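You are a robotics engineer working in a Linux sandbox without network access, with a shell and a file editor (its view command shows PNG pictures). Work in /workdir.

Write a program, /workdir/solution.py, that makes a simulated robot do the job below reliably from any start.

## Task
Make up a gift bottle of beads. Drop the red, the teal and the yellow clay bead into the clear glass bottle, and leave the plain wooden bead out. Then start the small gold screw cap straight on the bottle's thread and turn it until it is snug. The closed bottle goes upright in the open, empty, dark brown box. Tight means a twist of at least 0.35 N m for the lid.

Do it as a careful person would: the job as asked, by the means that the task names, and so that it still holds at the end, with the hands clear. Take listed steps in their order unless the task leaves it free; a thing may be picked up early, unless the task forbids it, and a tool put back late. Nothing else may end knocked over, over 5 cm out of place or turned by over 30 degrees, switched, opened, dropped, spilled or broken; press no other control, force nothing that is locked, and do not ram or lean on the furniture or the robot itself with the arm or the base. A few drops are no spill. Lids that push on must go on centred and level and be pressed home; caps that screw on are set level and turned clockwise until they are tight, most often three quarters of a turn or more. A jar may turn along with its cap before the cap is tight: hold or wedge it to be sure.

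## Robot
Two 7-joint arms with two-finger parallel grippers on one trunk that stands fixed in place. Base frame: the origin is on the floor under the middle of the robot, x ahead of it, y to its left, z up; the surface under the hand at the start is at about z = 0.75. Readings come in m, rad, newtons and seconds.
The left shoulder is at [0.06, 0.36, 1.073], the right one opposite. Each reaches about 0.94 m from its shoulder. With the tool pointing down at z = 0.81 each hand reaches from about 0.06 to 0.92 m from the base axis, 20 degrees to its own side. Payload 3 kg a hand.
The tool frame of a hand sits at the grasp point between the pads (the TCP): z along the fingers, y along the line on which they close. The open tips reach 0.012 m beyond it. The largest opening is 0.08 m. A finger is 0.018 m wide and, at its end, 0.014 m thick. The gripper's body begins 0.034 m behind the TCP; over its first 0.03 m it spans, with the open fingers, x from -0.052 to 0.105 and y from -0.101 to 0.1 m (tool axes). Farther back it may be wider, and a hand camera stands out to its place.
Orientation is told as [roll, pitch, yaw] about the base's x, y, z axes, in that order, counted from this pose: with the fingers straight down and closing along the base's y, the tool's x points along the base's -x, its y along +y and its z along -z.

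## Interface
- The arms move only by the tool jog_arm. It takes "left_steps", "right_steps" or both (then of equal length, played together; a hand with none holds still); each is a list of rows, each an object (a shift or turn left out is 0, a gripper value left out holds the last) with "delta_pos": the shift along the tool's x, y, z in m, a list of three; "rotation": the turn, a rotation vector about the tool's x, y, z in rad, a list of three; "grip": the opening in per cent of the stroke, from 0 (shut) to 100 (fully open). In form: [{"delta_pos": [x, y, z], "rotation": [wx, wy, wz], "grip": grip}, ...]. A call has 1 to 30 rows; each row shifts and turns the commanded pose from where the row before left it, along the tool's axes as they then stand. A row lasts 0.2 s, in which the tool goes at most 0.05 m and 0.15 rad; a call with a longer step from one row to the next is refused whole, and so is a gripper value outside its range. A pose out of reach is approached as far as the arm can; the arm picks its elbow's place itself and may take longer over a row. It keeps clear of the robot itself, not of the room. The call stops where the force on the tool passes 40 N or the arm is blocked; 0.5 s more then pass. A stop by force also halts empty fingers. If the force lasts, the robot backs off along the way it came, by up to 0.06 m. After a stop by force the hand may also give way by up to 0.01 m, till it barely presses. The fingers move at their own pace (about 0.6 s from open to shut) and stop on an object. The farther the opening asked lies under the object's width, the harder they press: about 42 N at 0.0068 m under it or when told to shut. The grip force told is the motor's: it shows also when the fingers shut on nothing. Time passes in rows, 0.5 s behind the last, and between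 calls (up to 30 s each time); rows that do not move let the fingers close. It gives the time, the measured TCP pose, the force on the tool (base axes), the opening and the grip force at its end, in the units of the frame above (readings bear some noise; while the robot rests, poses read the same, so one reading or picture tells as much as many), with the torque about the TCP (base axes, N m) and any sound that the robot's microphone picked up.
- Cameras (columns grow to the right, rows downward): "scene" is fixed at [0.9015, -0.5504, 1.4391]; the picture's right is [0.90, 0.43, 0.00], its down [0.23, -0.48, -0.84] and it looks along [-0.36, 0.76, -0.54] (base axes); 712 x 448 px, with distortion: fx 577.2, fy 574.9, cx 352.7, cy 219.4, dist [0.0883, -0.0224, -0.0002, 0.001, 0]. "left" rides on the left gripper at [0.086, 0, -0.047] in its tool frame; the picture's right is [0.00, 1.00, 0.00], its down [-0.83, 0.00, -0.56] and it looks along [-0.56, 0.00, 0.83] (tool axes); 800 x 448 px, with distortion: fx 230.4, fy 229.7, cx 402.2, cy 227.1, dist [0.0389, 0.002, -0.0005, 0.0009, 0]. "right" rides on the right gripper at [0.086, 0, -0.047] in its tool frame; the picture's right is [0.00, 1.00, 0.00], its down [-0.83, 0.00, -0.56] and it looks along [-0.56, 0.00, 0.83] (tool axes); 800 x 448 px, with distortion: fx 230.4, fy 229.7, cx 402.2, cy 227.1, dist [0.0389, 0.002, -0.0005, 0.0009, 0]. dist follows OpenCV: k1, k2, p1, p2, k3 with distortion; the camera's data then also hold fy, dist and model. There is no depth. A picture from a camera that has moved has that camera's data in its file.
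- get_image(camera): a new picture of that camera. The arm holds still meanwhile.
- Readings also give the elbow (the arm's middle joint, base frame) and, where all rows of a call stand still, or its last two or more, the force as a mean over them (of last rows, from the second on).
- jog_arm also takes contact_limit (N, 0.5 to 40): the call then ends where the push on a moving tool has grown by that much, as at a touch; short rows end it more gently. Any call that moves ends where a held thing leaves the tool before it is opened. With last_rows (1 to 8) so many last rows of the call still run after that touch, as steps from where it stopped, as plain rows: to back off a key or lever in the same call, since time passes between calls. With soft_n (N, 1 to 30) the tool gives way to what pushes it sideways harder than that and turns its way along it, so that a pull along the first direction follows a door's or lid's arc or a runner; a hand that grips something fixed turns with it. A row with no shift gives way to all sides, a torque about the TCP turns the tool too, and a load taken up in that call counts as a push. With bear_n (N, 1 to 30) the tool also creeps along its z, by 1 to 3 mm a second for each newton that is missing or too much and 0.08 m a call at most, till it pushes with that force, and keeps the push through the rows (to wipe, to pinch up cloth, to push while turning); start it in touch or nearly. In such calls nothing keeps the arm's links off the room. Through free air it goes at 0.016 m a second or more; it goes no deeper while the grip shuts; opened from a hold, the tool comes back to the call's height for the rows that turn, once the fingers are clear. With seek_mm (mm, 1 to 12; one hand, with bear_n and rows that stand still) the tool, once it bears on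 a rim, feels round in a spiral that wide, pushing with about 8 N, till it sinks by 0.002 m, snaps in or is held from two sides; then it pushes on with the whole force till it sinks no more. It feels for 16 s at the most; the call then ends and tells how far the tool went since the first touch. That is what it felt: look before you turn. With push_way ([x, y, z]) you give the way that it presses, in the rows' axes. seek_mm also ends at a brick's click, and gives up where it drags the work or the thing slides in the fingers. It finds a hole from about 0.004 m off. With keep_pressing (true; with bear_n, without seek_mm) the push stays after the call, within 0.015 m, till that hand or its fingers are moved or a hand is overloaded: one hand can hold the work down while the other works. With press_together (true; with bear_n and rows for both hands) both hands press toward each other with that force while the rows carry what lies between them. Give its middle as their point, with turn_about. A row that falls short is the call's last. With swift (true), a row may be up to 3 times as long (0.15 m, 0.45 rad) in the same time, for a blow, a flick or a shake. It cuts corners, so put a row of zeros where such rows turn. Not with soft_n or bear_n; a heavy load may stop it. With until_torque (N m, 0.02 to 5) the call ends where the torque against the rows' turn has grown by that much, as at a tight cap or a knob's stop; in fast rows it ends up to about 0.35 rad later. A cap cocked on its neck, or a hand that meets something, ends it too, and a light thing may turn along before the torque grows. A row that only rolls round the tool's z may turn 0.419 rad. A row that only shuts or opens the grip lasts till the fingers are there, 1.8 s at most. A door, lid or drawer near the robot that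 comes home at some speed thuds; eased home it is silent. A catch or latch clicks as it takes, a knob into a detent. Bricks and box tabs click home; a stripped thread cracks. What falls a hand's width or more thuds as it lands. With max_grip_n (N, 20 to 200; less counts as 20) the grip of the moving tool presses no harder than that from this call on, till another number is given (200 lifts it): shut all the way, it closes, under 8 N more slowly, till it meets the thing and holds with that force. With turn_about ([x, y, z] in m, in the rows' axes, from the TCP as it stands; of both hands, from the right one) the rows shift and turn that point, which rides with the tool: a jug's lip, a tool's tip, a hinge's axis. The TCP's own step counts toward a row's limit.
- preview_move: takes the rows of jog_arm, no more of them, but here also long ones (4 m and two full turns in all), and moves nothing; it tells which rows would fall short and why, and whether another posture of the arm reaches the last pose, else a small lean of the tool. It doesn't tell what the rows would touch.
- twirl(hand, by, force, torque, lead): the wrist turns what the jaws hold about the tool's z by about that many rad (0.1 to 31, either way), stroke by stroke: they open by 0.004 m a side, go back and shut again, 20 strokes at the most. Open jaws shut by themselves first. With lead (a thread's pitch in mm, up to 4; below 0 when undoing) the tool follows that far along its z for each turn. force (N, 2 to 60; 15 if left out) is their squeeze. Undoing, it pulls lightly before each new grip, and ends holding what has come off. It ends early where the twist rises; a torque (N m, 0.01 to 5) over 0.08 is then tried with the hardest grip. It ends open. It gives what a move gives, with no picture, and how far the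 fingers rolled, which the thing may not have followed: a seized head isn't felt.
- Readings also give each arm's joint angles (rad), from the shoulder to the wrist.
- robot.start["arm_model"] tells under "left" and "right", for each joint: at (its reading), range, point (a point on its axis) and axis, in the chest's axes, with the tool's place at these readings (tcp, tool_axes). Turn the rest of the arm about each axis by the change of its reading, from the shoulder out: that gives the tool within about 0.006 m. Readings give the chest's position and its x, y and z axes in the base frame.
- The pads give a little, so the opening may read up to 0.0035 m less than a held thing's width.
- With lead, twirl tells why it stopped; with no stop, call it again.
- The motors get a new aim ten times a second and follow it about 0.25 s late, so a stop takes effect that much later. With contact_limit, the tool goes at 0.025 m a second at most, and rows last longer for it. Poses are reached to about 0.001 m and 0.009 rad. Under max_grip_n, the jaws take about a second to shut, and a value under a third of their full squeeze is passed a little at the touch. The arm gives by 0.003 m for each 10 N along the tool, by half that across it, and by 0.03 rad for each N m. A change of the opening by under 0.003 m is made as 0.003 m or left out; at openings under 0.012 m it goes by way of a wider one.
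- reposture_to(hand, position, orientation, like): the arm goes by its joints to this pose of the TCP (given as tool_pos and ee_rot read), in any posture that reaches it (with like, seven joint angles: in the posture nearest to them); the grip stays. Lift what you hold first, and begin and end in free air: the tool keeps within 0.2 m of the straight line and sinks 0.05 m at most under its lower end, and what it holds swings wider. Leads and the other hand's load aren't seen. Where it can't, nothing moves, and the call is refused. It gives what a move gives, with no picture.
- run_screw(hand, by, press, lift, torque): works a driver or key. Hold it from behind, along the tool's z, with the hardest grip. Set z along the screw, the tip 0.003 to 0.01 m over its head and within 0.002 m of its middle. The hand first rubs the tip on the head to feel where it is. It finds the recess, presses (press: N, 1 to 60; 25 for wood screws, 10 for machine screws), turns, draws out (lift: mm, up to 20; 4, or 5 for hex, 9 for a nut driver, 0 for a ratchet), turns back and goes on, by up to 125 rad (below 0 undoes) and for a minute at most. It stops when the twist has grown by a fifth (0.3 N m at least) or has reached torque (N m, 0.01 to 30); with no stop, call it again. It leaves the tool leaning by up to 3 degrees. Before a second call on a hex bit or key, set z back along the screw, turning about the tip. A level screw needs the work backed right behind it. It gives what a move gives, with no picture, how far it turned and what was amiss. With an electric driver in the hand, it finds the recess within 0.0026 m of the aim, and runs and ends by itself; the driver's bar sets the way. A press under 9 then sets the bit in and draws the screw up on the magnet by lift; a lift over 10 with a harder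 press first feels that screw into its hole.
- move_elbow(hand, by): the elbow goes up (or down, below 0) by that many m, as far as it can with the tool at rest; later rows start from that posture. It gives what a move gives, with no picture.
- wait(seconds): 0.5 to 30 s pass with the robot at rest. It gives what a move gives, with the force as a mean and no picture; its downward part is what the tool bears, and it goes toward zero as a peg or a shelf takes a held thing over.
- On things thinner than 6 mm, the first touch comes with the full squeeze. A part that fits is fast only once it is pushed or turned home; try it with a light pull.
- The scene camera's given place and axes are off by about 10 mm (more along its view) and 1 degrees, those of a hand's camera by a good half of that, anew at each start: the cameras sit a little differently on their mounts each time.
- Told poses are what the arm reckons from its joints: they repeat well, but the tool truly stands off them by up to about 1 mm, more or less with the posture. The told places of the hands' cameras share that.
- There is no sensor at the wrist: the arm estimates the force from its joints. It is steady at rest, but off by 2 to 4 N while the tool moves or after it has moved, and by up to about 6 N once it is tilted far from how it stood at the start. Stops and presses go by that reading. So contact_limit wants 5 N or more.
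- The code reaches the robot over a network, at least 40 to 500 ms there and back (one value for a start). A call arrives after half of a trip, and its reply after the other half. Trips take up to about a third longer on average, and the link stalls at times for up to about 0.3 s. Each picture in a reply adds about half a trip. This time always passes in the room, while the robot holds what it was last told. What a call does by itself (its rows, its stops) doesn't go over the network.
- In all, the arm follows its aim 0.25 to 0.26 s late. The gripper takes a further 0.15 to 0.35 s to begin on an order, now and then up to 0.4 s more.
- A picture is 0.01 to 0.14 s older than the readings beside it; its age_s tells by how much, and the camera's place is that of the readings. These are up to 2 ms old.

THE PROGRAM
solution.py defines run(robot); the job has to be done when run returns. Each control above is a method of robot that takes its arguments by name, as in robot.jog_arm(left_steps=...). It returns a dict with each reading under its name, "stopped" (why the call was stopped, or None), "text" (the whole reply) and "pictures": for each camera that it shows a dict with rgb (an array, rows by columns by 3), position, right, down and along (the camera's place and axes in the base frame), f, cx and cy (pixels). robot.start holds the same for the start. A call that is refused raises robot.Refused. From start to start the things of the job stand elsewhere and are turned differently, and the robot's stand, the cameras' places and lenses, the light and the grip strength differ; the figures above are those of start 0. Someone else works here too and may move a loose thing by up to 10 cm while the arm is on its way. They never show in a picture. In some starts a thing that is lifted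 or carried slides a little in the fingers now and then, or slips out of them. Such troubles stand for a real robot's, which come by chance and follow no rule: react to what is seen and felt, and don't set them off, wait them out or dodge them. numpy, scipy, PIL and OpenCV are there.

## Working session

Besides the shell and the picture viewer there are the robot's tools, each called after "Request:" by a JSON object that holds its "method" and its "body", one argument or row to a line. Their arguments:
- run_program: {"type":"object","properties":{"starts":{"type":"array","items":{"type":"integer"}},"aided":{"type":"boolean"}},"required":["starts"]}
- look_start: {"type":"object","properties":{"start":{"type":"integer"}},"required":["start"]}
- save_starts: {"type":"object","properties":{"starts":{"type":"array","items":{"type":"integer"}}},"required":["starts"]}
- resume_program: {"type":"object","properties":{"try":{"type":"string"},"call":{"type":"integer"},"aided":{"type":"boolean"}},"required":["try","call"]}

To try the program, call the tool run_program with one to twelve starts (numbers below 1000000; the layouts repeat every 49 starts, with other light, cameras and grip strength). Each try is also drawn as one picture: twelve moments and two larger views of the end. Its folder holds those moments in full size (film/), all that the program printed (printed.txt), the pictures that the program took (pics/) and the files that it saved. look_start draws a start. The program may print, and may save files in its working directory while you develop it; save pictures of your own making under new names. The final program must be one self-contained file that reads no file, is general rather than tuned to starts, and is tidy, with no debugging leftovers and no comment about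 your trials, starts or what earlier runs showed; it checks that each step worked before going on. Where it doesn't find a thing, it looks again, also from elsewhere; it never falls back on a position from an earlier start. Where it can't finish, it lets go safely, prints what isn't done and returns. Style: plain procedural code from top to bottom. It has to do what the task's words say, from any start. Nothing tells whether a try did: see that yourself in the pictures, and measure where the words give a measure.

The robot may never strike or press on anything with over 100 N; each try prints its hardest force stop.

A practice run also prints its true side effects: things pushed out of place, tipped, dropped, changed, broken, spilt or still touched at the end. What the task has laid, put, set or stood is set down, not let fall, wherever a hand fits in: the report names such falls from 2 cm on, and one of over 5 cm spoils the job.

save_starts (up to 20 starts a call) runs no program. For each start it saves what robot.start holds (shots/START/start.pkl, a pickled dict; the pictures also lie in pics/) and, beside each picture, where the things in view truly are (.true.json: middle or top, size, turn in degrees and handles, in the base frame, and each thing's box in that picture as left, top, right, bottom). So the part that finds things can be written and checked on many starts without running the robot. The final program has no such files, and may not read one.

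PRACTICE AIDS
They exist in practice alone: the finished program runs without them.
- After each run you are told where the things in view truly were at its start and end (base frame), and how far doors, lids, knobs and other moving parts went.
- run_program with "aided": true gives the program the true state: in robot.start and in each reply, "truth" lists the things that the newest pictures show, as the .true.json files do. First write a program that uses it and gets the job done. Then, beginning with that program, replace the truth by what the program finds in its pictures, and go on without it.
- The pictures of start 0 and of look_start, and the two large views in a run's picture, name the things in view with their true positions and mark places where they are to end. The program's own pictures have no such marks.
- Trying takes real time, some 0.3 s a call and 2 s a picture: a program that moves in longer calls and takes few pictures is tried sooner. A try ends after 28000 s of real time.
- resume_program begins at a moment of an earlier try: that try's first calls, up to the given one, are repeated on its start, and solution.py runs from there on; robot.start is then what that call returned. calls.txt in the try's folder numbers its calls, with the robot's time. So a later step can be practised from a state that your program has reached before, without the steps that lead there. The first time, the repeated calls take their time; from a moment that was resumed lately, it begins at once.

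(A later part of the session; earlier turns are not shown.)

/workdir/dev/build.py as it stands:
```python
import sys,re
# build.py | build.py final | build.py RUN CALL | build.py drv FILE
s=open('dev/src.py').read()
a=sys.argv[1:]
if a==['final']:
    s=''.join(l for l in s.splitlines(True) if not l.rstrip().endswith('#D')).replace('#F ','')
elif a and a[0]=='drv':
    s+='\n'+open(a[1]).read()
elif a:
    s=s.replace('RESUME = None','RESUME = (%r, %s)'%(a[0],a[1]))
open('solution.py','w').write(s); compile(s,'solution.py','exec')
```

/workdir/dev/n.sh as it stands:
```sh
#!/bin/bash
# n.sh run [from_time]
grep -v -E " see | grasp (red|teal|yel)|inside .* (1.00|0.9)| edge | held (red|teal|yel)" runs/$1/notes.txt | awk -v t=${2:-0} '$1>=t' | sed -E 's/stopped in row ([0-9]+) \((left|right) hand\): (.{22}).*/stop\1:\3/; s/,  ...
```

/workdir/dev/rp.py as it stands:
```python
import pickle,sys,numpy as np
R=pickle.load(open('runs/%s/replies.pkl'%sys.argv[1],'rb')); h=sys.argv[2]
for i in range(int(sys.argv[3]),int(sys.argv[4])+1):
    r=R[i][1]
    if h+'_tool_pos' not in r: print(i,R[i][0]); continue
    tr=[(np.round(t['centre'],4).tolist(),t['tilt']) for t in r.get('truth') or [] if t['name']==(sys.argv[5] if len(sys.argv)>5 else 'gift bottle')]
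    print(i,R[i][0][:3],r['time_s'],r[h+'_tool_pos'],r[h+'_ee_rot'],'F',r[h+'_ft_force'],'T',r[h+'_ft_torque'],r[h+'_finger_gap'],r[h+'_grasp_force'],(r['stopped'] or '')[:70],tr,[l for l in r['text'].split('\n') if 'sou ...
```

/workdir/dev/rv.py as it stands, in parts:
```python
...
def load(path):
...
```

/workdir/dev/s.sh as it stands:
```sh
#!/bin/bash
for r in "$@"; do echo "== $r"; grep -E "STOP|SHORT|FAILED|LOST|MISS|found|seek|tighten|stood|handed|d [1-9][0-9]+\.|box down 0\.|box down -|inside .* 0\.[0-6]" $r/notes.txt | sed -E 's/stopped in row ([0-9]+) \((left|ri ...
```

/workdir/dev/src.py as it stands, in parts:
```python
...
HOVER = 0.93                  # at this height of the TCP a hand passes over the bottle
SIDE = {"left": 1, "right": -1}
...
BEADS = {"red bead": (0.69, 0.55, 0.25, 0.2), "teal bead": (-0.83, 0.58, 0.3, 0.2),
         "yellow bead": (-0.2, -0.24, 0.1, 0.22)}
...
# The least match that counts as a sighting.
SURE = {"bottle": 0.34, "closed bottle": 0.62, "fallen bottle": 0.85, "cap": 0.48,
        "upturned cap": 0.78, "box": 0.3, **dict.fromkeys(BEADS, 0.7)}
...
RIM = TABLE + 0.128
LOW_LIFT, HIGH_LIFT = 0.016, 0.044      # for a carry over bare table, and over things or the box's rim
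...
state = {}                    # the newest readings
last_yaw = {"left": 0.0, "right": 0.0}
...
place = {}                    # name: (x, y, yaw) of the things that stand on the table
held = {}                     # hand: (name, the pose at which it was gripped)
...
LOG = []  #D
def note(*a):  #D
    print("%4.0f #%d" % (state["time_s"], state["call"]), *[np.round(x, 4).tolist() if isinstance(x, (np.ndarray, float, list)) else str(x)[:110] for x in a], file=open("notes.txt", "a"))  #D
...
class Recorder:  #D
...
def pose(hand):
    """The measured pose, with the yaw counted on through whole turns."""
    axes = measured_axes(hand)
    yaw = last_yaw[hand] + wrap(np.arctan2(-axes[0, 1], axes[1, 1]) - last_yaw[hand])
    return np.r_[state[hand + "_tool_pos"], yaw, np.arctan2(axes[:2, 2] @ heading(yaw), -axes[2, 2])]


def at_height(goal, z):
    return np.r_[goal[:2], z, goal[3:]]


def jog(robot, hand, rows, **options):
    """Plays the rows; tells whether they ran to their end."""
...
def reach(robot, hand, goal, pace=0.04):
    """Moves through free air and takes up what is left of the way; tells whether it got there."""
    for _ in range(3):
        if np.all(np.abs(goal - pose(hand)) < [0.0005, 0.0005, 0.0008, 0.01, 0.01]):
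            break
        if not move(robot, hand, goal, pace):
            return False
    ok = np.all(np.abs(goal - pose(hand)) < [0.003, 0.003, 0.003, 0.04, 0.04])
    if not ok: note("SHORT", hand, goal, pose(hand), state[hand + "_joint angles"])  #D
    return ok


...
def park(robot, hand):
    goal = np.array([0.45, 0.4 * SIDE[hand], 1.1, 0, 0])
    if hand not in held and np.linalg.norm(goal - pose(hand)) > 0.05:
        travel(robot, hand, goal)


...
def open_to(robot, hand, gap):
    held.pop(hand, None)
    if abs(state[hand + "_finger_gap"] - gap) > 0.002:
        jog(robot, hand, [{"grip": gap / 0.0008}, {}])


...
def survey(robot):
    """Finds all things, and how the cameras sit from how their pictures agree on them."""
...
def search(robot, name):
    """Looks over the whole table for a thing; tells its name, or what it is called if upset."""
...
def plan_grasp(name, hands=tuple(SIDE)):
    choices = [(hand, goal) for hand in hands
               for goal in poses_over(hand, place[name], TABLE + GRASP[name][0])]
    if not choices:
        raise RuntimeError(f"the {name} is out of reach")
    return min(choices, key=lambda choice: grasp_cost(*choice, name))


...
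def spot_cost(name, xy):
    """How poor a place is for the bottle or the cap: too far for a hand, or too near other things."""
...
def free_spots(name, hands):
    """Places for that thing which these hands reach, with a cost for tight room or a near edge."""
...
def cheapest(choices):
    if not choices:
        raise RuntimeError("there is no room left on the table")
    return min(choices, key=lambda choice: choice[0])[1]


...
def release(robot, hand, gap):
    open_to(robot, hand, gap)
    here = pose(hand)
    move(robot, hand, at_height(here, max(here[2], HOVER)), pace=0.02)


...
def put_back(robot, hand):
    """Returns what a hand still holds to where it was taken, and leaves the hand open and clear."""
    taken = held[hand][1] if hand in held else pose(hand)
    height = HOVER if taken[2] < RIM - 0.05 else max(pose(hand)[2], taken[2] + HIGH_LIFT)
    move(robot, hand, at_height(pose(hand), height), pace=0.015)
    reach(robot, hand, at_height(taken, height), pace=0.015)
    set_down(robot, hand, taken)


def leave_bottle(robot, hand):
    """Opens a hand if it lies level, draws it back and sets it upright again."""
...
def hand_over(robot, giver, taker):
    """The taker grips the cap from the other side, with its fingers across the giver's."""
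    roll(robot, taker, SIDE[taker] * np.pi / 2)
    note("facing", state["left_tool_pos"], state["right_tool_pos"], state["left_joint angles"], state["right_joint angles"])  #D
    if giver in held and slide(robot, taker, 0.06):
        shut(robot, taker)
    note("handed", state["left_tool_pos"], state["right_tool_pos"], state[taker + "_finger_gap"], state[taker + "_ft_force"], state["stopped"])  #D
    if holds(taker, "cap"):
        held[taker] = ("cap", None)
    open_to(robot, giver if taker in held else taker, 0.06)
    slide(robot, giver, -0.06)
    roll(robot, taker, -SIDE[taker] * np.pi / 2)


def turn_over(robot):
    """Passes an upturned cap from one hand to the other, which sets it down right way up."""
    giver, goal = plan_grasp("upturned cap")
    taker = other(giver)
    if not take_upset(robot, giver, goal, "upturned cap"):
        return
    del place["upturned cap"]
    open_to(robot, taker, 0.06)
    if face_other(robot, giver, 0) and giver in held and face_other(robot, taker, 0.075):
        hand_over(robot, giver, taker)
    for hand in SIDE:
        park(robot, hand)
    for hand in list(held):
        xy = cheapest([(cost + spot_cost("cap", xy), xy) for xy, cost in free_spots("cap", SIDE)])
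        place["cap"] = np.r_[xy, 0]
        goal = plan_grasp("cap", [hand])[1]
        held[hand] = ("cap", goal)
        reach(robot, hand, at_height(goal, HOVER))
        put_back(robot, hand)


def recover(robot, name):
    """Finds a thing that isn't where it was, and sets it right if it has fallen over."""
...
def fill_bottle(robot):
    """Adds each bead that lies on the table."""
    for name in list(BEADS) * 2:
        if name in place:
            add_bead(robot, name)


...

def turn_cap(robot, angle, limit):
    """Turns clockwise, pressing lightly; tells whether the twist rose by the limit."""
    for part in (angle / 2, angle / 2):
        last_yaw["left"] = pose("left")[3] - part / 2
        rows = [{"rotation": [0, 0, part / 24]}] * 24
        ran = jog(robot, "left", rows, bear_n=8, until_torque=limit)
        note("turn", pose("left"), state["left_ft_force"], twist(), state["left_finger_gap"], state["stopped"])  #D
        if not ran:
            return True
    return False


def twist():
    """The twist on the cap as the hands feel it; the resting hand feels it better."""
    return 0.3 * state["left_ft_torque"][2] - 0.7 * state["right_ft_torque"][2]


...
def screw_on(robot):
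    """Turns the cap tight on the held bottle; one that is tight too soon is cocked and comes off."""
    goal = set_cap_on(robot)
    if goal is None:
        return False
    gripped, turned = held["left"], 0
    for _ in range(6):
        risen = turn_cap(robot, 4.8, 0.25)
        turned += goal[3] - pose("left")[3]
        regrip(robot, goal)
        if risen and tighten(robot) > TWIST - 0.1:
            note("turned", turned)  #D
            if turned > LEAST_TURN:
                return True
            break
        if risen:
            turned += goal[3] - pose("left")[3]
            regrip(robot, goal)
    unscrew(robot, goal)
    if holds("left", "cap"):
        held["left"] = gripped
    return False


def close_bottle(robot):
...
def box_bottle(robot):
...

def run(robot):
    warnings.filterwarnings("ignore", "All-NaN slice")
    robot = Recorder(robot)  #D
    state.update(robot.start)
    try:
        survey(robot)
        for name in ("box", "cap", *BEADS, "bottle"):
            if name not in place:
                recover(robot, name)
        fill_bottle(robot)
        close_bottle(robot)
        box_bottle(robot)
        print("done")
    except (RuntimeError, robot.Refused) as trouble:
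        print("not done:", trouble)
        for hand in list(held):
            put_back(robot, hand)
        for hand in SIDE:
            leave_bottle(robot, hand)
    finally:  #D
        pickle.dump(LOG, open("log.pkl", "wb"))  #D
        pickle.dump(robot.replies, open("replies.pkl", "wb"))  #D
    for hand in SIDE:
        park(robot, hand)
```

```bash
cd /workdir && python - <<'E'
s=open('dev/src.py').read()
def rep(a,b,n=1):
    global s
    assert s.count(a)==n,(a,s.count(a))
    s=s.replace(a,b)
rep('"fallen bottle": 0.85,','"fallen bottle": 0.88,')
rep('''    ok = np.all(np.abs(goal - pose(hand)) < [0.003, 0.003, 0.003, 0.04, 0.04])
    if not ok: note("SHORT", hand, goal, pose(hand), state[hand + "_joint angles"])  #D
    return ok
''','''    if not np.all(np.abs(goal - pose(hand)) < [0.003, 0.003, 0.003, 0.04, 0.04]): note("SHORT", hand, goal, pose(hand), state[hand + "_joint angles"])  #D
    return np.all(np.abs(goal - pose(hand)) < [0.003, 0.003, 0.003, 0.04, 0.04])
''')
a=s.index('def turn_cap('); b=s.index('def twist():')
s=s[:a]+'''def turn_cap(robot):
    """Turns three quarters clockwise, pressing lightly; tells whether the twist rose on the way."""
    for _ in range(2):
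        last_yaw["left"] = pose("left")[3] - 1.2
        if not jog(robot, "left", [{"rotation": [0, 0, 0.1]}] * 24, bear_n=8, until_torque=0.25):
            note("turn", pose("left"), state["left_ft_force"], twist(), state["left_finger_gap"], state["stopped"])  #D
            return True
    return False


'''+s[b:]
rep('turn_cap(robot, 4.8, 0.25)','turn_cap(robot)')
rep('''    taken = held[hand][1] if hand in held else pose(hand)
    height = HOVER if taken[2] < RIM - 0.05 else max(pose(hand)[2], taken[2] + HIGH_LIFT)
''','''    if hand not in held:
        release(robot, hand, max(state[hand + "_finger_gap"], 0.052))
        return
    taken = held[hand][1]
    height = HOVER if taken[2] < RIM - 0.05 else max(pose(hand)[2], taken[2] + HIGH_LIFT)
''')
rep('held[taker] = ("cap", None)','held[taker] = ("cap", plan_grasp("cap", [taker])[1])')
rep('''    del place["upturned cap"]
    open_to(robot, taker, 0.06)
''','''    del place["upturned cap"]
    xy = cheapest([(cost + spot_cost("cap", xy), xy) for xy, cost in free_spots("cap", SIDE)])
    place["cap"] = np.r_[xy, 0]
    open_to(robot, taker, 0.06)
''')
rep('''        xy = cheapest([(cost + spot_cost("cap", xy), xy) for xy, cost in free_spots("cap", SIDE)])
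        place["cap"] = np.r_[xy, 0]
        goal = plan_grasp("cap", [hand])[1]
        held[hand] = ("cap", goal)
        reach(robot, hand, at_height(goal, HOVER))
        put_back(robot, hand)
''','''        reach(robot, hand, np.r_[held[hand][1][:2], HOVER, pose(hand)[3] / 4, 0])
        put_back(robot, hand)
''')
a=s.index('def run(robot):')
s=s[:a]+'''def clear_hands(robot):
    """Sets down what is held and parks the hands; one that steadies the bottle lets go last."""
    for hand in sorted(SIDE, key=lambda hand: -pose(hand)[4]):
        if hand in held or pose(hand)[4] > -1:
            put_back(robot, hand)
        leave_bottle(robot, hand)
        park(robot, hand)


def run(robot):
    warnings.filterwarnings("ignore", "All-NaN slice")
    robot = Recorder(robot)  #D
    state.update(robot.start)
    undone = ["beads into the bottle", "cap on tight", "bottle into the box"]
    try:
        survey(robot)
        for name in ("box", "cap", *BEADS, "bottle"):
            if name not in place:
                recover(robot, name)
        fill_bottle(robot)
        undone.pop(0)
        close_bottle(robot)
        undone.pop(0)
        box_bottle(robot)
        print("done")
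    except (RuntimeError, robot.Refused) as trouble:
        print(f"stopped, because {trouble}; not done: {', '.join(undone)}")
    finally:  #D
        pickle.dump(LOG, open("log.pkl", "wb"))  #D
        pickle.dump(robot.replies, open("replies.pkl", "wb"))  #D
    clear_hands(robot)
'''
open('dev/src.py','w').write(s)
E
python dev/build.py final && python -m pyflakes solution.py; awk 'length>104{print FILENAME": "FNR": "length}' solution.py; wc -l solution.py; python dev/build.py
```

```text
solution.py: 493: 105
solution.py: 802: 106
solution.py: 881: 107
solution.py: 952: 105
solution.py: 962: 106
1178 solution.py
python3.13: No module named pyflakes
```

Request:
{"method": "run_program", "body": {
  "starts": [49,50,51,52,54,56,58,63,65,76,103,107],
  "aided": true
}}

```text
start 49: the program ran to its end; ended at 359 s after 219 calls; force stops 0; side effects: none; picture: runs/036_start49/film.png
truly, at the start (base frame, m): clay bead middle [0.732, 0.126, 0.758], turned -141.0 degrees; gift bottle middle [0.837, 0.016, 0.814], turned 98.0 degrees; clay bead middle [0.616, -0.017, 0.758], turned -131.0 degrees; clay bead middle [0.659, -0.024, 0.758], turned -32.0 degrees; kraft gift box inside top [0.619, 0.176, 0.752], turned 91.0 degrees; wood bead middle [0.59, -0.33, 0.758], turned 0.0 degrees
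truly, at the end (base frame, m): clay bead middle [0.613, 0.19, 0.764], turned -116.0 degrees; gift bottle middle [0.619, 0.177, 0.816], turned 98.0 degrees; clay bead middle [0.635, 0.185, 0.766], turned 129.0 degrees; clay bead middle [0.609, 0.168, 0.766], turned 43.0 degrees; kraft gift box inside top [0.619, 0.176, 0.752], turned 91.0 degrees; lid middle [0.619, 0.177, 0.875], turned 79.0 degrees; wood bead middle [0.59, -0.33, 0.758], turned 0.0 degrees; kraft gift box middle [0.619, 0.176, 0.765], turned 91.0 degrees
truly, parts that move: glue gun trigger slides from 0 (shut) to 14 (open) mm: -0 at the start, -0 to -0 on the way, -0 at the end; glue gun base power switch turns from -7 (shut) to 7 (open) degrees: -7 at the start, -7 to -7 on the way, -7 at the end
done

start 50: the program ran to its end; ended at 514 s after 269 calls; force stops 0; side effects: none; picture: runs/036_start50/film.png
truly, at the start (base frame, m): clay bead middle [0.553, 0.1, 0.758], turned 76.0 degrees; gift bottle middle [0.68, 0.023, 0.814], turned -16.0 degrees; clay bead middle [0.764, -0.168, 0.758], turned 128.0 degrees; clay bead middle [0.766, -0.403, 0.758], turned -2.0 degrees; kraft gift box inside top [0.633, 0.401, 0.752], turned 98.0 degrees; wood bead middle [0.59, -0.28, 0.758], turned 0.0 degrees; lid middle [0.67, 0.1, 0.758], turned 0.0 degrees; kraft gift box middle [0.633, 0.401, 0.765], turned 98.0 degrees
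truly, at the end (base frame, m): clay bead middle [0.633, 0.417, 0.764], turned 43.0 degrees; gift bottle middle [0.634, 0.4, 0.816], turned -20.0 degrees; clay bead middle [0.648, 0.388, 0.766], turned 53.0 degrees; clay bead middle [0.625, 0.387, 0.766], turned 40.0 degrees; kraft gift box inside top [0.633, 0.401, 0.752], turned 99.0 degrees; lid middle [0.634, 0.4, 0.875], turned 120.0 degrees; kraft gift box middle [0.633, 0.401, 0.765], turned 99.0 degrees; wood bead middle [0.59, -0.28, 0.758], turned 0.0 degrees
truly, parts that move: roller embosser folder turns from 0 (shut) to 110 (open) degrees: -0 at the start, -0 to -0 on the way, -0 at the end; roller embosser plate slides from 0 (shut) to 250 (open) mm: 0 at the start, 0 to 0 on the way, 0 at the end; roller embosser roller bearing slides from 0 (shut) to 5 (open) mm: -0 at the start, -0 to -0 on the way, -0 at the end; roller embosser roller turns from 0 (shut) to 360 (open) degrees: -0 at the start, -0 to -0 on the way, -0 at the end; resin lamp start button slides from 0 (shut) to 2 (open) mm: -0 at the start, -0 to -0 on the way, -0 at the end
done

start 51: the program ran to its end; ended at 370 s after 232 calls; force stops 0; side effects: none; picture: runs/036_start51/film.png
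truly, at the start (base frame, m): clay bead middle [0.615, 0.094, 0.758], turned 103.0 degrees; gift bottle middle [0.667, -0.119, 0.814], turned 89.0 degrees; clay bead middle [0.612, -0.326, 0.758], turned -175.0 degrees; clay bead middle [0.778, -0.078, 0.758], turned 99.0 degrees; kraft gift box inside top [0.71, 0.248, 0.752], turned -62.0 degrees; wood bead middle [0.64, -0.38, 0.758], turned 0.0 degrees; kraft gift box middle [0.71, 0.248, 0.765], turned -62.0 degrees
truly, at the end (base frame, m): clay bead middle [0.703, 0.259, 0.764], turned 87.0 degrees; gift bottle middle [0.711, 0.247, 0.816], turned 83.0 degrees; clay bead middle [0.696, 0.238, 0.764], turned 90.0 degrees; clay bead middle [0.72, 0.247, 0.766], turned 80.0 degrees; kraft gift box inside top [0.71, 0.248, 0.752], turned -61.0 degrees; lid middle [0.711, 0.247, 0.875], turned 163.0 degrees; wood bead middle [0.64, -0.38, 0.758], turned 0.0 degrees
truly, parts that move: resin lamp start button slides from 0 (shut) to 2 (open) mm: -0 at the start, -0 to -0 on the way, -0 at the end
done

start 52: the program ran to its end; ended at 351 s after 200 calls; force stops 0; side effects: none; picture: runs/036_start52/film.png
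truly, at the start (base frame, m): clay bead middle [0.604, -0.156, 0.758], turned -33.0 degrees; gift bottle middle [0.624, -0.056, 0.814], turned -56.0 degrees; clay bead middle [0.565, -0.164, 0.758], turned 167.0 degrees; clay bead middle [0.68, -0.149, 0.758], turned 39.0 degrees; kraft gift box inside top [0.617, 0.254, 0.752], turned 121.0 degrees; wood bead middle [0.59, -0.33, 0.758], turned 0.0 degrees; kraft gift box middle [0.617, 0.254, 0.765], turned 121.0 degrees; lid middle [0.67, 0.05, 0.758], turned 0.0 degrees
truly, at the end (base frame, m): clay bead middle [0.619, 0.247, 0.764], turned -143.0 degrees; gift bottle middle [0.615, 0.257, 0.816], turned -57.0 degrees; clay bead middle [0.604, 0.271, 0.766], turned 177.0 degrees; clay bead middle [0.599, 0.252, 0.766], turned 82.0 degrees; kraft gift box inside top [0.617, 0.254, 0.752], turned 121.0 degrees; lid middle [0.615, 0.257, 0.875], turned -110.0 degrees; wood bead middle [0.59, -0.33, 0.758], turned 0.0 degrees; kraft gift box middle [0.617, 0.254, 0.765], turned 121.0 degrees
truly, parts that move: glue gun trigger slides from 0 (shut) to 14 (open) mm: -0 at the start, -0 to -0 on the way, -0 at the end
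done

start 54: the program ran to its end; ended at 431 s after 241 calls; force stops 0; side effects: none; picture: runs/036_start54/film.png
truly, at the start (base frame, m): clay bead middle [0.79, 0.079, 0.758], turned 58.0 degrees; gift bottle middle [0.598, -0.095, 0.814], turned 85.0 degrees; clay bead middle [0.758, -0.192, 0.758], turned 157.0 degrees; clay bead middle [0.776, -0.331, 0.758], turned 26.0 degrees; kraft gift box inside top [0.584, 0.334, 0.752], turned -113.0 degrees; kraft gift box middle [0.584, 0.334, 0.765], turned -113.0 degrees; wood bead middle [0.59, -0.33, 0.758], turned 0.0 degrees; lid middle [0.67, 0.05, 0.758], turned 0.0 degrees; wooden plaque middle [0.815, 0.165, 0.756], turned -90.0 degrees; separated paint bottle middle [0.895, 0.2, 0.8], turned -90.0 degrees
truly, at the end (base frame, m): clay bead middle [0.579, 0.316, 0.764], turned 112.0 degrees; gift bottle middle [0.584, 0.333, 0.816], turned 85.0 degrees; clay bead middle [0.578, 0.336, 0.766], turned 174.0 degrees; clay bead middle [0.599, 0.339, 0.766], turned 134.0 degrees; kraft gift box inside top [0.584, 0.334, 0.752], turned -113.0 degrees; lid middle [0.584, 0.333, 0.875], turned 146.0 degrees; kraft gift box middle [0.584, 0.334, 0.765], turned -113.0 degrees; wood bead middle [0.59, -0.33, 0.758], turned 0.0 degrees
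truly, parts that move: glue gun trigger slides from 0 (shut) to 14 (open) mm: -0 at the start, -0 to -0 on the way, -0 at the end; glue gun base power switch turns from -7 (shut) to 7 (open) degrees: -7 at the start, -7 to -7 on the way, -7 at the end; roller embosser plate slides from 0 (shut) to 250 (open) mm: 0 at the start, 0 to 0 on the way, 0 at the end; roller embosser folder turns from 0 (shut) to 110 (open) degrees: -0 at the start, -0 to -0 on the way, -0 at the end
done

start 56: the program ran to its end; ended at 353 s after 236 calls; force stops 0; side effects: none; picture: runs/036_start56/film.png
truly, at the start (base frame, m): clay bead middle [0.548, 0.049, 0.758], turned 50.0 degrees; gift bottle middle [0.695, -0.152, 0.814], turned -13.0 degrees; clay bead middle [0.689, -0.252, 0.758], turned 34.0 degrees; clay bead middle [0.703, -0.372, 0.758], turned -94.0 degrees; kraft gift box inside top [0.552, 0.354, 0.752], turned 107.0 degrees; wood bead middle [0.59, -0.33, 0.758], turned 0.0 degrees; gift tag middle [0.83, -0.395, 0.751], turned -90.0 degrees; lid middle [0.67, 0.05, 0.758], turned 0.0 degrees; plain card middle [0.85, -0.27, 0.75], turned -90.0 degrees
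truly, at the end (base frame, m): clay bead middle [0.559, 0.359, 0.764], turned 65.0 degrees; gift bottle middle [0.553, 0.356, 0.816], turned -17.0 degrees; clay bead middle [0.553, 0.34, 0.766], turned -7.0 degrees; clay bead middle [0.536, 0.352, 0.764], turned -15.0 degrees; kraft gift box inside top [0.552, 0.354, 0.752], turned 107.0 degrees; lid middle [0.553, 0.356, 0.875], turned 132.0 degrees; kraft gift box middle [0.552, 0.354, 0.765], turned 107.0 degrees; wood bead middle [0.59, -0.33, 0.758], turned 0.0 degrees
truly, parts that move: glue gun trigger slides from 0 (shut) to 14 (open) mm: -0 at the start, -0 to -0 on the way, -0 at the end; roller embosser folder turns from 0 (shut) to 110 (open) degrees: -0 at the start, -0 to -0 on the way, -0 at the end; roller embosser plate slides from 0 (shut) to 250 (open) mm: 0 at the start, 0 to 0 on the way, 0 at the end
done

start 58: the program ran to its end; ended at 343 s after 217 calls; force stops 0; side effects: none; picture: runs/036_start58/film.png
truly, at the start (base frame, m): clay bead middle [0.541, -0.032, 0.758], turned 75.0 degrees; gift bottle middle [0.744, 0.022, 0.814], turned 77.0 degrees; clay bead middle [0.749, -0.045, 0.758], turned -98.0 degrees; clay bead middle [0.718, -0.405, 0.758], turned 120.0 degrees; kraft gift box inside top [0.585, 0.28, 0.752], turned -87.0 degrees; kraft gift box middle [0.585, 0.28, 0.765], turned -87.0 degrees
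truly, at the end (base frame, m): clay bead middle [0.598, 0.272, 0.764], turned 147.0 degrees; gift bottle middle [0.586, 0.279, 0.816], turned 77.0 degrees; clay bead middle [0.571, 0.281, 0.766], turned -32.0 degrees; clay bead middle [0.59, 0.296, 0.766], turned 61.0 degrees; kraft gift box inside top [0.585, 0.28, 0.752], turned -87.0 degrees; lid middle [0.586, 0.279, 0.875], turned 80.0 degrees; wood bead middle [0.59, -0.33, 0.758], turned 0.0 degrees; kraft gift box middle [0.585, 0.28, 0.765], turned -87.0 degrees
truly, parts that move: glue gun trigger slides from 0 (shut) to 14 (open) mm: -0 at the start, -0 to -0 on the way, -0 at the end; glue gun base power switch turns from -7 (shut) to 7 (open) degrees: -7 at the start, -7 to -7 on the way, -7 at the end; roller embosser folder turns from 0 (shut) to 110 (open) degrees: -0 at the start, -0 to -0 on the way, -0 at the end; roller embosser plate slides from 0 (shut) to 250 (open) mm: 0 at the start, 0 to 0 on the way, 0 at the end; roller embosser roller bearing slides from 0 (shut) to 5 (open) mm: -0 at the start, -0 to -0 on the way, -0 at the end; roller embosser roller turns from 0 (shut) to 360 (open) degrees: -0 at the start, -0 to -0 on the way, -0 at the end
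done

start 63: the program ran to its end; ended at 756 s after 460 calls; force stops 0; side effects: none; picture: runs/036_start63/film.png
truly, at the start (base frame, m): clay bead middle [0.626, 0.135, 0.758], turned 99.0 degrees; gift bottle middle [0.592, 0.011, 0.814], turned -84.0 degrees; clay bead middle [0.588, -0.457, 0.758], turned -53.0 degrees; clay bead middle [0.705, -0.055, 0.758], turned 33.0 degrees; kraft gift box inside top [0.723, 0.307, 0.752], turned 155.0 degrees; kraft gift box middle [0.723, 0.307, 0.765], turned 155.0 degrees; wood bead middle [0.64, -0.38, 0.758], turned 0.0 degrees
truly, at the end (base frame, m): clay bead middle [0.73, 0.307, 0.764], turned 93.0 degrees; gift bottle middle [0.723, 0.308, 0.816], turned -84.0 degrees; clay bead middle [0.719, 0.289, 0.766], turned 167.0 degrees; clay bead middle [0.707, 0.309, 0.764], turned 110.0 degrees; kraft gift box inside top [0.723, 0.307, 0.752], turned 155.0 degrees; lid middle [0.723, 0.308, 0.875], turned -25.0 degrees; wood bead middle [0.64, -0.38, 0.758], turned 0.0 degrees; kraft gift box middle [0.723, 0.307, 0.765], turned 155.0 degrees
truly, parts that move: roller embosser folder turns from 0 (shut) to 110 (open) degrees: -0 at the start, -0 to -0 on the way, -0 at the end; roller embosser plate slides from 0 (shut) to 250 (open) mm: 0 at the start, 0 to 0 on the way, 0 at the end
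done

start 65: the program ran to its end; ended at 343 s after 224 calls; force stops 0; side effects: none; picture: runs/036_start65/film.png
truly, at the start (base frame, m): clay bead middle [0.622, 0.032, 0.758], turned -98.0 degrees; gift bottle middle [0.698, -0.131, 0.814], turned 66.0 degrees; clay bead middle [0.623, -0.245, 0.758], turned -61.0 degrees; clay bead middle [0.688, -0.307, 0.758], turned 1.0 degrees; kraft gift box inside top [0.576, 0.266, 0.752], turned -122.0 degrees; kraft gift box middle [0.576, 0.266, 0.765], turned -122.0 degrees; lid middle [0.67, 0.05, 0.758], turned 0.0 degrees; wooden plaque middle [0.815, 0.165, 0.756], turned -90.0 degrees; wood bead middle [0.59, -0.33, 0.758], turned 0.0 degrees; separated paint bottle middle [0.895, 0.2, 0.8], turned -90.0 degrees; filled resin mould middle [0.82, 0.42, 0.758], turned -90.0 degrees
truly, at the end (base frame, m): clay bead middle [0.574, 0.249, 0.764], turned -149.0 degrees; gift bottle middle [0.576, 0.264, 0.816], turned 66.0 degrees; clay bead middle [0.564, 0.274, 0.764], turned 91.0 degrees; clay bead middle [0.586, 0.276, 0.766], turned 11.0 degrees; kraft gift box inside top [0.576, 0.266, 0.752], turned -122.0 degrees; lid middle [0.576, 0.264, 0.875], turned 144.0 degrees; wood bead middle [0.59, -0.33, 0.758], turned 0.0 degrees; kraft gift box middle [0.576, 0.266, 0.765], turned -122.0 degrees
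truly, parts that move: glue gun trigger slides from 0 (shut) to 14 (open) mm: -0 at the start, -0 to -0 on the way, -0 at the end; roller embosser plate slides from 0 (shut) to 250 (open) mm: 0 at the start, 0 to 0 on the way, 0 at the end; roller embosser folder turns from 0 (shut) to 110 (open) degrees: -0 at the start, -0 to -0 on the way, -0 at the end
done

start 76: the program ran to its end; ended at 328 s after 193 calls; force stops 0; side effects: none; picture: runs/036_start76/film.png
truly, at the start (base frame, m): clay bead middle [0.565, 0.165, 0.758], turned 128.0 degrees; gift bottle middle [0.653, -0.125, 0.814], turned 90.0 degrees; clay bead middle [0.709, 0.001, 0.758], turned -143.0 degrees; clay bead middle [0.531, -0.43, 0.758], turned 43.0 degrees; kraft gift box inside top [0.653, 0.397, 0.752], turned -74.0 degrees; wood bead middle [0.59, -0.33, 0.758], turned 0.0 degrees; lid middle [0.67, 0.05, 0.758], turned 0.0 degrees; wooden plaque middle [0.815, 0.165, 0.756], turned -90.0 degrees
truly, at the end (base frame, m): clay bead middle [0.665, 0.408, 0.766], turned 157.0 degrees; gift bottle middle [0.654, 0.398, 0.816], turned 90.0 degrees; clay bead middle [0.661, 0.385, 0.764], turned 153.0 degrees; clay bead middle [0.642, 0.407, 0.766], turned 92.0 degrees; kraft gift box inside top [0.653, 0.397, 0.752], turned -74.0 degrees; lid middle [0.654, 0.398, 0.875], turned 90.0 degrees; wood bead middle [0.59, -0.33, 0.758], turned 0.0 degrees; kraft gift box middle [0.653, 0.397, 0.765], turned -74.0 degrees
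truly, parts that move: glue gun trigger slides from 0 (shut) to 14 (open) mm: -0 at the start, -0 to -0 on the way, -0 at the end; roller embosser folder turns from 0 (shut) to 110 (open) degrees: -0 at the start, -0 to -0 on the way, -0 at the end; roller embosser plate slides from 0 (shut) to 250 (open) mm: 0 at the start, 0 to 0 on the way, 0 at the end
done

start 103: the program ran to its end; ended at 345 s after 196 calls; force stops 0; side effects: none; picture: runs/036_start103/film.png
truly, at the start (base frame, m): clay bead middle [0.79, 0.079, 0.758], turned 58.0 degrees; gift bottle middle [0.598, -0.095, 0.814], turned 85.0 degrees; clay bead middle [0.758, -0.192, 0.758], turned 157.0 degrees; clay bead middle [0.776, -0.331, 0.758], turned 26.0 degrees; kraft gift box inside top [0.584, 0.334, 0.752], turned -113.0 degrees; lid middle [0.67, 0.05, 0.758], turned 0.0 degrees; wood bead middle [0.59, -0.33, 0.758], turned 0.0 degrees; kraft gift box middle [0.584, 0.334, 0.765], turned -113.0 degrees
truly, at the end (base frame, m): clay bead middle [0.596, 0.327, 0.764], turned 62.0 degrees; gift bottle middle [0.584, 0.332, 0.816], turned 85.0 degrees; clay bead middle [0.579, 0.35, 0.766], turned -106.0 degrees; clay bead middle [0.565, 0.333, 0.764], turned 30.0 degrees; kraft gift box inside top [0.584, 0.334, 0.752], turned -113.0 degrees; lid middle [0.584, 0.332, 0.875], turned 156.0 degrees; kraft gift box middle [0.584, 0.334, 0.765], turned -113.0 degrees; wood bead middle [0.59, -0.33, 0.758], turned 0.0 degrees
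truly, parts that move: glue gun trigger slides from 0 (shut) to 14 (open) mm: -0 at the start, -0 to -0 on the way, -0 at the end; glue gun base power switch turns from -7 (shut) to 7 (open) degrees: -7 at the start, -7 to -7 on the way, -7 at the end; roller embosser plate slides from 0 (shut) to 250 (open) mm: 0 at the start, 0 to 0 on the way, 0 at the end; roller embosser folder turns from 0 (shut) to 110 (open) degrees: -0 at the start, -0 to -0 on the way, -0 at the end
done

start 107: the program ran to its end; ended at 460 s after 283 calls; force stops 0; side effects: none; picture: runs/036_start107/film.png
truly, at the start (base frame, m): clay bead middle [0.541, -0.032, 0.758], turned 75.0 degrees; gift bottle middle [0.744, 0.022, 0.814], turned 77.0 degrees; clay bead middle [0.749, -0.045, 0.758], turned -98.0 degrees; clay bead middle [0.718, -0.405, 0.758], turned 120.0 degrees; kraft gift box inside top [0.585, 0.28, 0.752], turned -87.0 degrees; kraft gift box middle [0.585, 0.28, 0.765], turned -87.0 degrees; lid middle [0.67, 0.05, 0.758], turned 0.0 degrees; wood bead middle [0.59, -0.33, 0.758], turned 0.0 degrees
truly, at the end (base frame, m): clay bead middle [0.596, 0.268, 0.766], turned 51.0 degrees; gift bottle middle [0.586, 0.282, 0.816], turned 76.0 degrees; clay bead middle [0.57, 0.28, 0.764], turned -50.0 degrees; clay bead middle [0.603, 0.287, 0.766], turned 169.0 degrees; kraft gift box inside top [0.585, 0.28, 0.752], turned -87.0 degrees; lid middle [0.586, 0.282, 0.875], turned 73.0 degrees; wood bead middle [0.59, -0.33, 0.758], turned 0.0 degrees; kraft gift box middle [0.585, 0.28, 0.765], turned -87.0 degrees
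truly, parts that move: glue gun trigger slides from 0 (shut) to 14 (open) mm: -0 at the start, -0 to -0 on the way, -0 at the end; glue gun base power switch turns from -7 (shut) to 7 (open) degrees: -7 at the start, -7 to -7 on the way, -7 at the end; roller embosser folder turns from 0 (shut) to 110 (open) degrees: -0 at the start, -0 to -0 on the way, -0 at the end; roller embosser plate slides from 0 (shut) to 250 (open) mm: 0 at the start, 0 to 0 on the way, 0 at the end; roller embosser roller bearing slides from 0 (shut) to 5 (open) mm: -0 at the start, -0 to -0 on the way, -0 at the end; roller embosser roller turns from 0 (shut) to 360 (open) degrees: -0 at the start, -0 to -0 on the way, -0 at the end
done
```

```bash
cd /workdir; dev/s.sh runs/036_start* | grep -v -E "^ *[0-9]+ #[0-9]+ seek.*sank"; grep -h " turned " runs/036*/notes.txt | awk '{printf "%s ",$4}'
```

```text
== runs/036_start103
 290 #161 tighten ..0.54 0.76 shed 0.70 0.8814
== runs/036_start107
 208 #130 STOP left stop5:the held thing left th
 208 #130 LOST cap [0.6716 0.0508 0.8783 1.101 0.0]
 232 #149 see cap [0.6851 0.0638 0.0] s 0.71 d 18.7 err [1.1 0.8]
 343 #200 tighten ..0.46 0.59 shed 0.52 0.8812
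 379 #225 STOP left stop5:the held thing left th
 379 #225 LOST closed bottle [0.5763 -0.1635 0.9127 -1.527 -0.003]
 401 #241 STOP left stop5:the held thing left th
 401 #241 LOST closed bottle [0.5765 -0.1628 0.9179 -1.522 -0.005]
 423 #258 STOP left stop5:the held thing left th
 423 #258 LOST closed bottle [0.5777 -0.1626 0.9122 -1.522 -0.005]
== runs/036_start49
 157 #95 GRASP FAILED yellow bead [0.659 -0.0235 0.7644 -1.262 -0.0] None
 164 #101 see yellow bead [0.7363 0.0017 0.0] s 0.97 d 81.9 err [-0.7 -0.3]
 308 #183 tighten ..0.54 0.6 shed 0.66 0.881
== runs/036_start50
 132 #70 GRASP FAILED red bead [0.5523 0.0993 0.7644 -0.485 0.002] None
 138 #74 see red bead [0.6115 0.1758 0.0] s 0.98 d 96.8 err [-1.5 -1.2]
 403 #205 tighten ..0.25 0.26 shed 0.44 0.882
 454 #239 tighten ..0.5 0.6 shed 0.53 0.8805
== runs/036_start51
  98 #62 GRASP FAILED red bead [0.6141 0.0934 0.765 -0.443 0.002] None
 103 #66 see red bead [0.6726 0.1437 0.0] s 0.99 d 76.5 err [-0.4 -0.3]
 319 #197 tighten ..0.58 0.68 shed 0.81 0.8807
== runs/036_start52
 299 #167 tighten ..0.57 0.59 shed 0.36 0.8814
== runs/036_start54
 288 #155 tighten ..0.06 0.07 shed 0.01 0.8817
 325 #179 tighten ..0.07 0.03 shed 0.03 0.882
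 376 #210 tighten ..0.42 0.59 shed 0.67 0.8809
== runs/036_start56
 292 #192 tighten ..0.57 0.58 shed 0.67 0.8817
 317 #210 see closed bottle [0.6405 -0.1298 0.0] s 0.87 d 12.8 err [-2.5 -1.8]
== runs/036_start58
 292 #184 tighten ..0.51 0.59 shed 0.65 0.8812
== runs/036_start63
  69 #40 GRASP FAILED bottle [0.5912 0.0112 0.8723 -0.578 0.0] None
  73 #44 see bottle [0.6425 0.0127 0.0] s 0.48 d 51.2 err [-1.5 -0.3]
 261 #161 STOP left stop8:the held thing left th
 261 #161 LOST cap [0.7235 0.0549 0.929 0.003 -0.0]
 288 #180 MISS cap 0.34
 290 #182 MISS cap 0.35
 293 #186 MISS cap 0.36
 336 #222 found upturned cap [0.6625 0.0144 0.0] 8 err [-0.5 -0.6]
 366 #233 STOP left stop7:the held thing left th
 366 #233 LOST upturned cap [0.6936 0.1886 1.0155 0.335 0.0]
 411 #272 found upturned cap [0.68 0.1638 0.0] 8 err [-1.0 -0.2]
 469 #296 handed [0.6944 -0.0003 1.0216] [0.6942 -0.0145 1.0202] 0.0389 [-2.0 -1.9 2.1] None
 550 #348 found cap [0.713 -0.0091 0.0] 10 err [-1.0 0.9]
 648 #394 seek [0.6135 -0.1428 0.883 0.862 -0.005] -8.6 None [-9.9 -1.0 8.5]
 703 #425 tighten ..0.37 0.63 shed 0.65 0.8811
== runs/036_start65
 274 #175 tighten ..0.58 0.64 shed 0.54 0.8818
 309 #198 STOP left stop5:the held thing left th
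 309 #198 LOST closed bottle [0.6393 -0.1139 0.9181 0.996 0.002]
== runs/036_start76
 272 #157 tighten ..0.52 0.62 shed 0.50 0.8812
4.3798 4.432 4.3758 5.386 4.369 4.4956 4.7057 4.2397 4.3969 4.3252 4.4221 4.4227 
```

```bash
cd /workdir && dev/n.sh 036_start50 340 | head -8;  dev/n.sh 036_start52 260 | head -5; cat > dev/t10.py <<'E'
import pickle,sys,glob,re,numpy as np
for run in sys.argv[1:]:
    try: R=pickle.load(open(run+'/replies.pkl','rb'))
    except Exception: continue
    N=open(run+'/notes.txt').read().splitlines()
    T=[x for x in N if re.match(r'\s*\d+ #\d+ (touch|seek)',x)]; E=[x for x in N if ' tighten ' in x]
    if not T or not E: continue
    i=int(re.search(r'#(\d+)',T[-1])[1]); j=int(re.search(r'#(\d+)',E[-1])[1])
    def rel(k):
        d={t['name']:t for t in R[k][1]['truth']}
        return d['lid']['turn']-d['gift bottle']['turn'] if 'lid' in d and 'gift bottle' in d else None
    try: a=[rel(k) for k in range(i,j+1)]
    except KeyError: print([t for t in R[i][1]['truth'] if t['name']=='lid']); break
    if a[0] is None or a[-1] is None: print(run,'unseen'); continue
    tw=eval(re.search(r'tighten (\[.*?\])',E[-1])[1]); n=len(tw)
    print('%-13s'%run[5:],'total %d'%((a[0]-a[-1])%360),'before last tighten',(a[0]-a[-n-2])%360 if a[-n-2] is not None else None,'peak',(a[0]-a[-2])%360,'steps',n,'twist',tw[-1],re.search(r'shed \S+',E[-1])[0],'grip %.0f'%R[j-1][1]['left_grasp_force'])
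E
python dev/t10.py runs/03[0236]*
```

```text
 347 #172 turn [0.6687 -0.0698 0.8813 -3.4082 -0.005] [0.3 0.1 0.5] 0.071 0.0386 stop21:the torque grew by the
 403 #205 tighten [0.21 0.26 0.29 0.35 0.37 0.31 0.29 0.19 0.2 0.18 0.18 0.25 0.37 0.39 0.37 0.45 0.43 0.43 0.41 0.45 0.36 0.34 0.25 0.26] shed 0.44 0.882
 416 #214 turn [0.6683 -0.0706 0.8814 0.946 0.0] [0.7 -1.6 0.0] -0.253 0.0389 stop2:the torque grew by the
 454 #239 tighten [0.45 0.39 0.34 0.3 0.3 0.22 0.48 0.58 0.53 0.44 0.39 0.39 0.38 0.19 0.22 0.28 0.33 0.5 0.6] shed 0.53 0.8805
 454 #239 turned 5.386
 488 #255 grasp closed bottle left [0.6673 -0.0702 0.874 -1.41 0.0] gap 0.0394 F 29.7
 498 #260 held closed bottle ([-0.5 0.7 59.9] 0)
 498 #260 box under [0.5 0.5] 0.3709
 264 #151 seek [0.5625 -0.0366 0.8844 0.935 -0.002] -8.7 stop3:it sank and bears agai
 275 #153 turn [0.5627 -0.037 0.8819 -3.5642 -0.005] [-2.3 0.3 1.9] -0.435 0.0384 stop23:the torque grew by the
 299 #167 tighten [0.23 0.48 0.5 0.57 0.59] shed 0.36 0.8814
 299 #167 turned 4.4956
 330 #185 grasp closed bottle left [0.5619 -0.0378 0.874 -1.0744 0.0] gap 0.0394 F 32.6
[{'name': 'lid', 'centre': [0.685, -0.056, 0.877], 'size': [0.04, 0.04, 0.016], 'yaw': 57.0, 'tilt': 1, 'foot_top_z': [0.868, 0.885]}]
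```

```bash
cd /workdir && sed -i "s/\['turn'\]/['yaw']/g" dev/t10.py && python dev/t10.py runs/03[0236]*; python dev/rp.py 036_start50 right 180 206 | awk 'NR%3==0' | cut -c1-150
```

```text
030_start10   total 263 before last tighten 256.0 peak 263.0 steps 4 twist 0.61 shed 0.46 grip 44
030_start11   total 262 before last tighten 256.0 peak 263.0 steps 4 twist 0.63 shed 0.56 grip 34
030_start12   total 265 before last tighten 247.0 peak 265.0 steps 9 twist 0.64 shed 0.53 grip 31
030_start4    total 265 before last tighten 250.0 peak 265.0 steps 11 twist 0.58 shed 0.61 grip 25
030_start6    total 264 before last tighten 257.0 peak 264.0 steps 4 twist 0.6 shed 0.64 grip 34
030_start7    total 260 before last tighten 252.0 peak 260.0 steps 7 twist 0.58 shed 0.47 grip 42
030_start8    total 267 before last tighten 256.0 peak 267.0 steps 12 twist 0.59 shed 0.56 grip 33
030_start9    total 266 before last tighten 252.0 peak 267.0 steps 8 twist 0.62 shed 0.67 grip 28
032_start13   total 263 before last tighten 256.0 peak 263.0 steps 12 twist 0.65 shed 0.58 grip 31
032_start15   total 275 before last tighten 267.0 peak 275.0 steps 4 twist 0.6 shed 0.53 grip 42
032_start16   total 260 before last tighten 248.0 peak 260.0 steps 9 twist 0.59 shed 0.64 grip 31
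032_start17   total 258 before last tighten 247.0 peak 258.0 steps 6 twist 0.67 shed 0.48 grip 40
032_start18   total 263 before last tighten 250.0 peak 263.0 steps 8 twist 0.6 shed 0.61 grip 37
032_start19   total 262 before last tighten 248.0 peak 262.0 steps 7 twist 0.58 shed 0.63 grip 35
032_start20   total 264 before last tighten 254.0 peak 264.0 steps 15 twist 0.63 shed 0.75 grip 32
032_start21   total 261 before last tighten 255.0 peak 261.0 steps 13 twist 0.6 shed 0.52 grip 26
033_start14   total 266 before last tighten 249.0 peak 266.0 steps 9 twist 0.6 shed 0.52 grip 25
033_start22   total 258 before last tighten 251.0 peak 258.0 steps 4 twist 0.59 shed 0.44 grip 44
033_start23   total 259 before last tighten 257.0 peak 259.0 steps 2 twist 0.66 shed 0.67 grip 40
033_start24   total 260 before last tighten 257.0 peak 260.0 steps 2 twist 0.6 shed 0.58 grip 44
033_start25   total 261 before last tighten 239.0 peak 262.0 steps 11 twist 0.62 shed 0.51 grip 36
033_start26   total 270 before last tighten 232.0 peak 271.0 steps 24 twist 0.66 shed 0.72 grip 41
033_start27   total 262 before last tighten 253.0 peak 263.0 steps 6 twist 0.62 shed 0.64 grip 44
033_start28   total 259 before last tighten 246.0 peak 260.0 steps 7 twist 0.65 shed 0.53 grip 26
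033_start29   total 264 before last tighten 251.0 peak 265.0 steps 7 twist 0.58 shed 0.58 grip 43
036_start103  total 270 before last tighten 251.0 peak 271.0 steps 12 twist 0.76 shed 0.70 grip 37
036_start107  total 261 before last tighten 254.0 peak 261.0 steps 4 twist 0.59 shed 0.52 grip 44
036_start49   total 265 before last tighten 251.0 peak 265.0 steps 9 twist 0.6 shed 0.66 grip 42
036_start50   total 269 before last tighten 270.0 peak 270.0 steps 19 twist 0.6 shed 0.53 grip 28
036_start51   total 270 before last tighten 250.0 peak 271.0 steps 21 twist 0.68 shed 0.81 grip 37
036_start52   total 259 before last tighten 254.0 peak 260.0 steps 5 twist 0.59 shed 0.36 grip 32
036_start54   total 282 before last tighten 269.0 peak 282.0 steps 16 twist 0.59 shed 0.67 grip 25
036_start56   total 270 before last tighten 242.0 peak 270.0 steps 21 twist 0.58 shed 0.67 grip 35
036_start58   total 263 before last tighten 251.0 peak 264.0 steps 9 twist 0.59 shed 0.65 grip 31
036_start63   total 264 before last tighten 247.0 peak 264.0 steps 22 twist 0.63 shed 0.65 grip 27
036_start65   total 262 before last tighten 254.0 peak 262.0 steps 5 twist 0.64 shed 0.54 grip 29
036_start76   total 260 before last tighten 254.0 peak 260.0 steps 6 twist 0.62 shed 0.50 grip 35
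182 jog 366.9 [0.6687, -0.0742, 0.8027] [0.122, 1.534, -1.539] F [-0.7, -1.3, -1.2] T [-0.19, -0.38, -0.44] 0.0638 29.9  [([0.669, -0.07, 0.814], 0)] 
185 jog 371.7 [0.6687, -0.0739, 0.8027] [0.071, 1.536, -1.592] F [-0.7, -1.0, -1.4] T [-0.13, -0.3, -0.58] 0.0635 28.7  [([0.669, -0.07, 0.814], 0)] [
188 jog 376.4 [0.6688, -0.074, 0.8026] [0.068, 1.536, -1.592] F [0.1, -1.0, -1.8] T [-0.1, -0.29, -0.44] 0.0635 29.0  [([0.669, -0.07, 0.814], 0)] []
191 jog 381.0 [0.6688, -0.074, 0.8026] [0.075, 1.536, -1.585] F [-0.1, -1.2, -1.9] T [-0.13, -0.32, -0.43] 0.0635 29.1  [([0.669, -0.07, 0.814], 0)] [
194 jog 385.8 [0.6687, -0.0739, 0.8026] [0.066, 1.536, -1.6] F [-1.2, -0.5, -1.5] T [-0.16, -0.29, -0.66] 0.0632 28.6  [([0.669, -0.071, 0.814], 0)] [
197 jog 390.5 [0.6687, -0.0739, 0.8027] [0.092, 1.536, -1.577] F [-0.8, -1.5, -1.8] T [-0.12, -0.35, -0.67] 0.0632 29.1  [([0.669, -0.071, 0.814], 0)]
200 jog 395.2 [0.6688, -0.0739, 0.8027] [0.103, 1.536, -1.563] F [-1.4, -1.9, -0.9] T [-0.24, -0.32, -0.71] 0.0632 28.5  [([0.669, -0.071, 0.814], 0)]
203 jog 399.8 [0.6688, -0.0739, 0.8027] [0.128, 1.536, -1.536] F [-0.8, -1.8, -1.0] T [-0.23, -0.35, -0.53] 0.0632 28.4  [([0.669, -0.071, 0.814], 0)]
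206 jog 404.1 [0.6686, -0.0739, 0.8026] [0.077, 1.536, -1.573] F [-0.7, -2.4, -1.1] T [-0.24, -0.31, -0.11] 0.0632 28.4  [([0.669, -0.071, 0.814], 0)]
```

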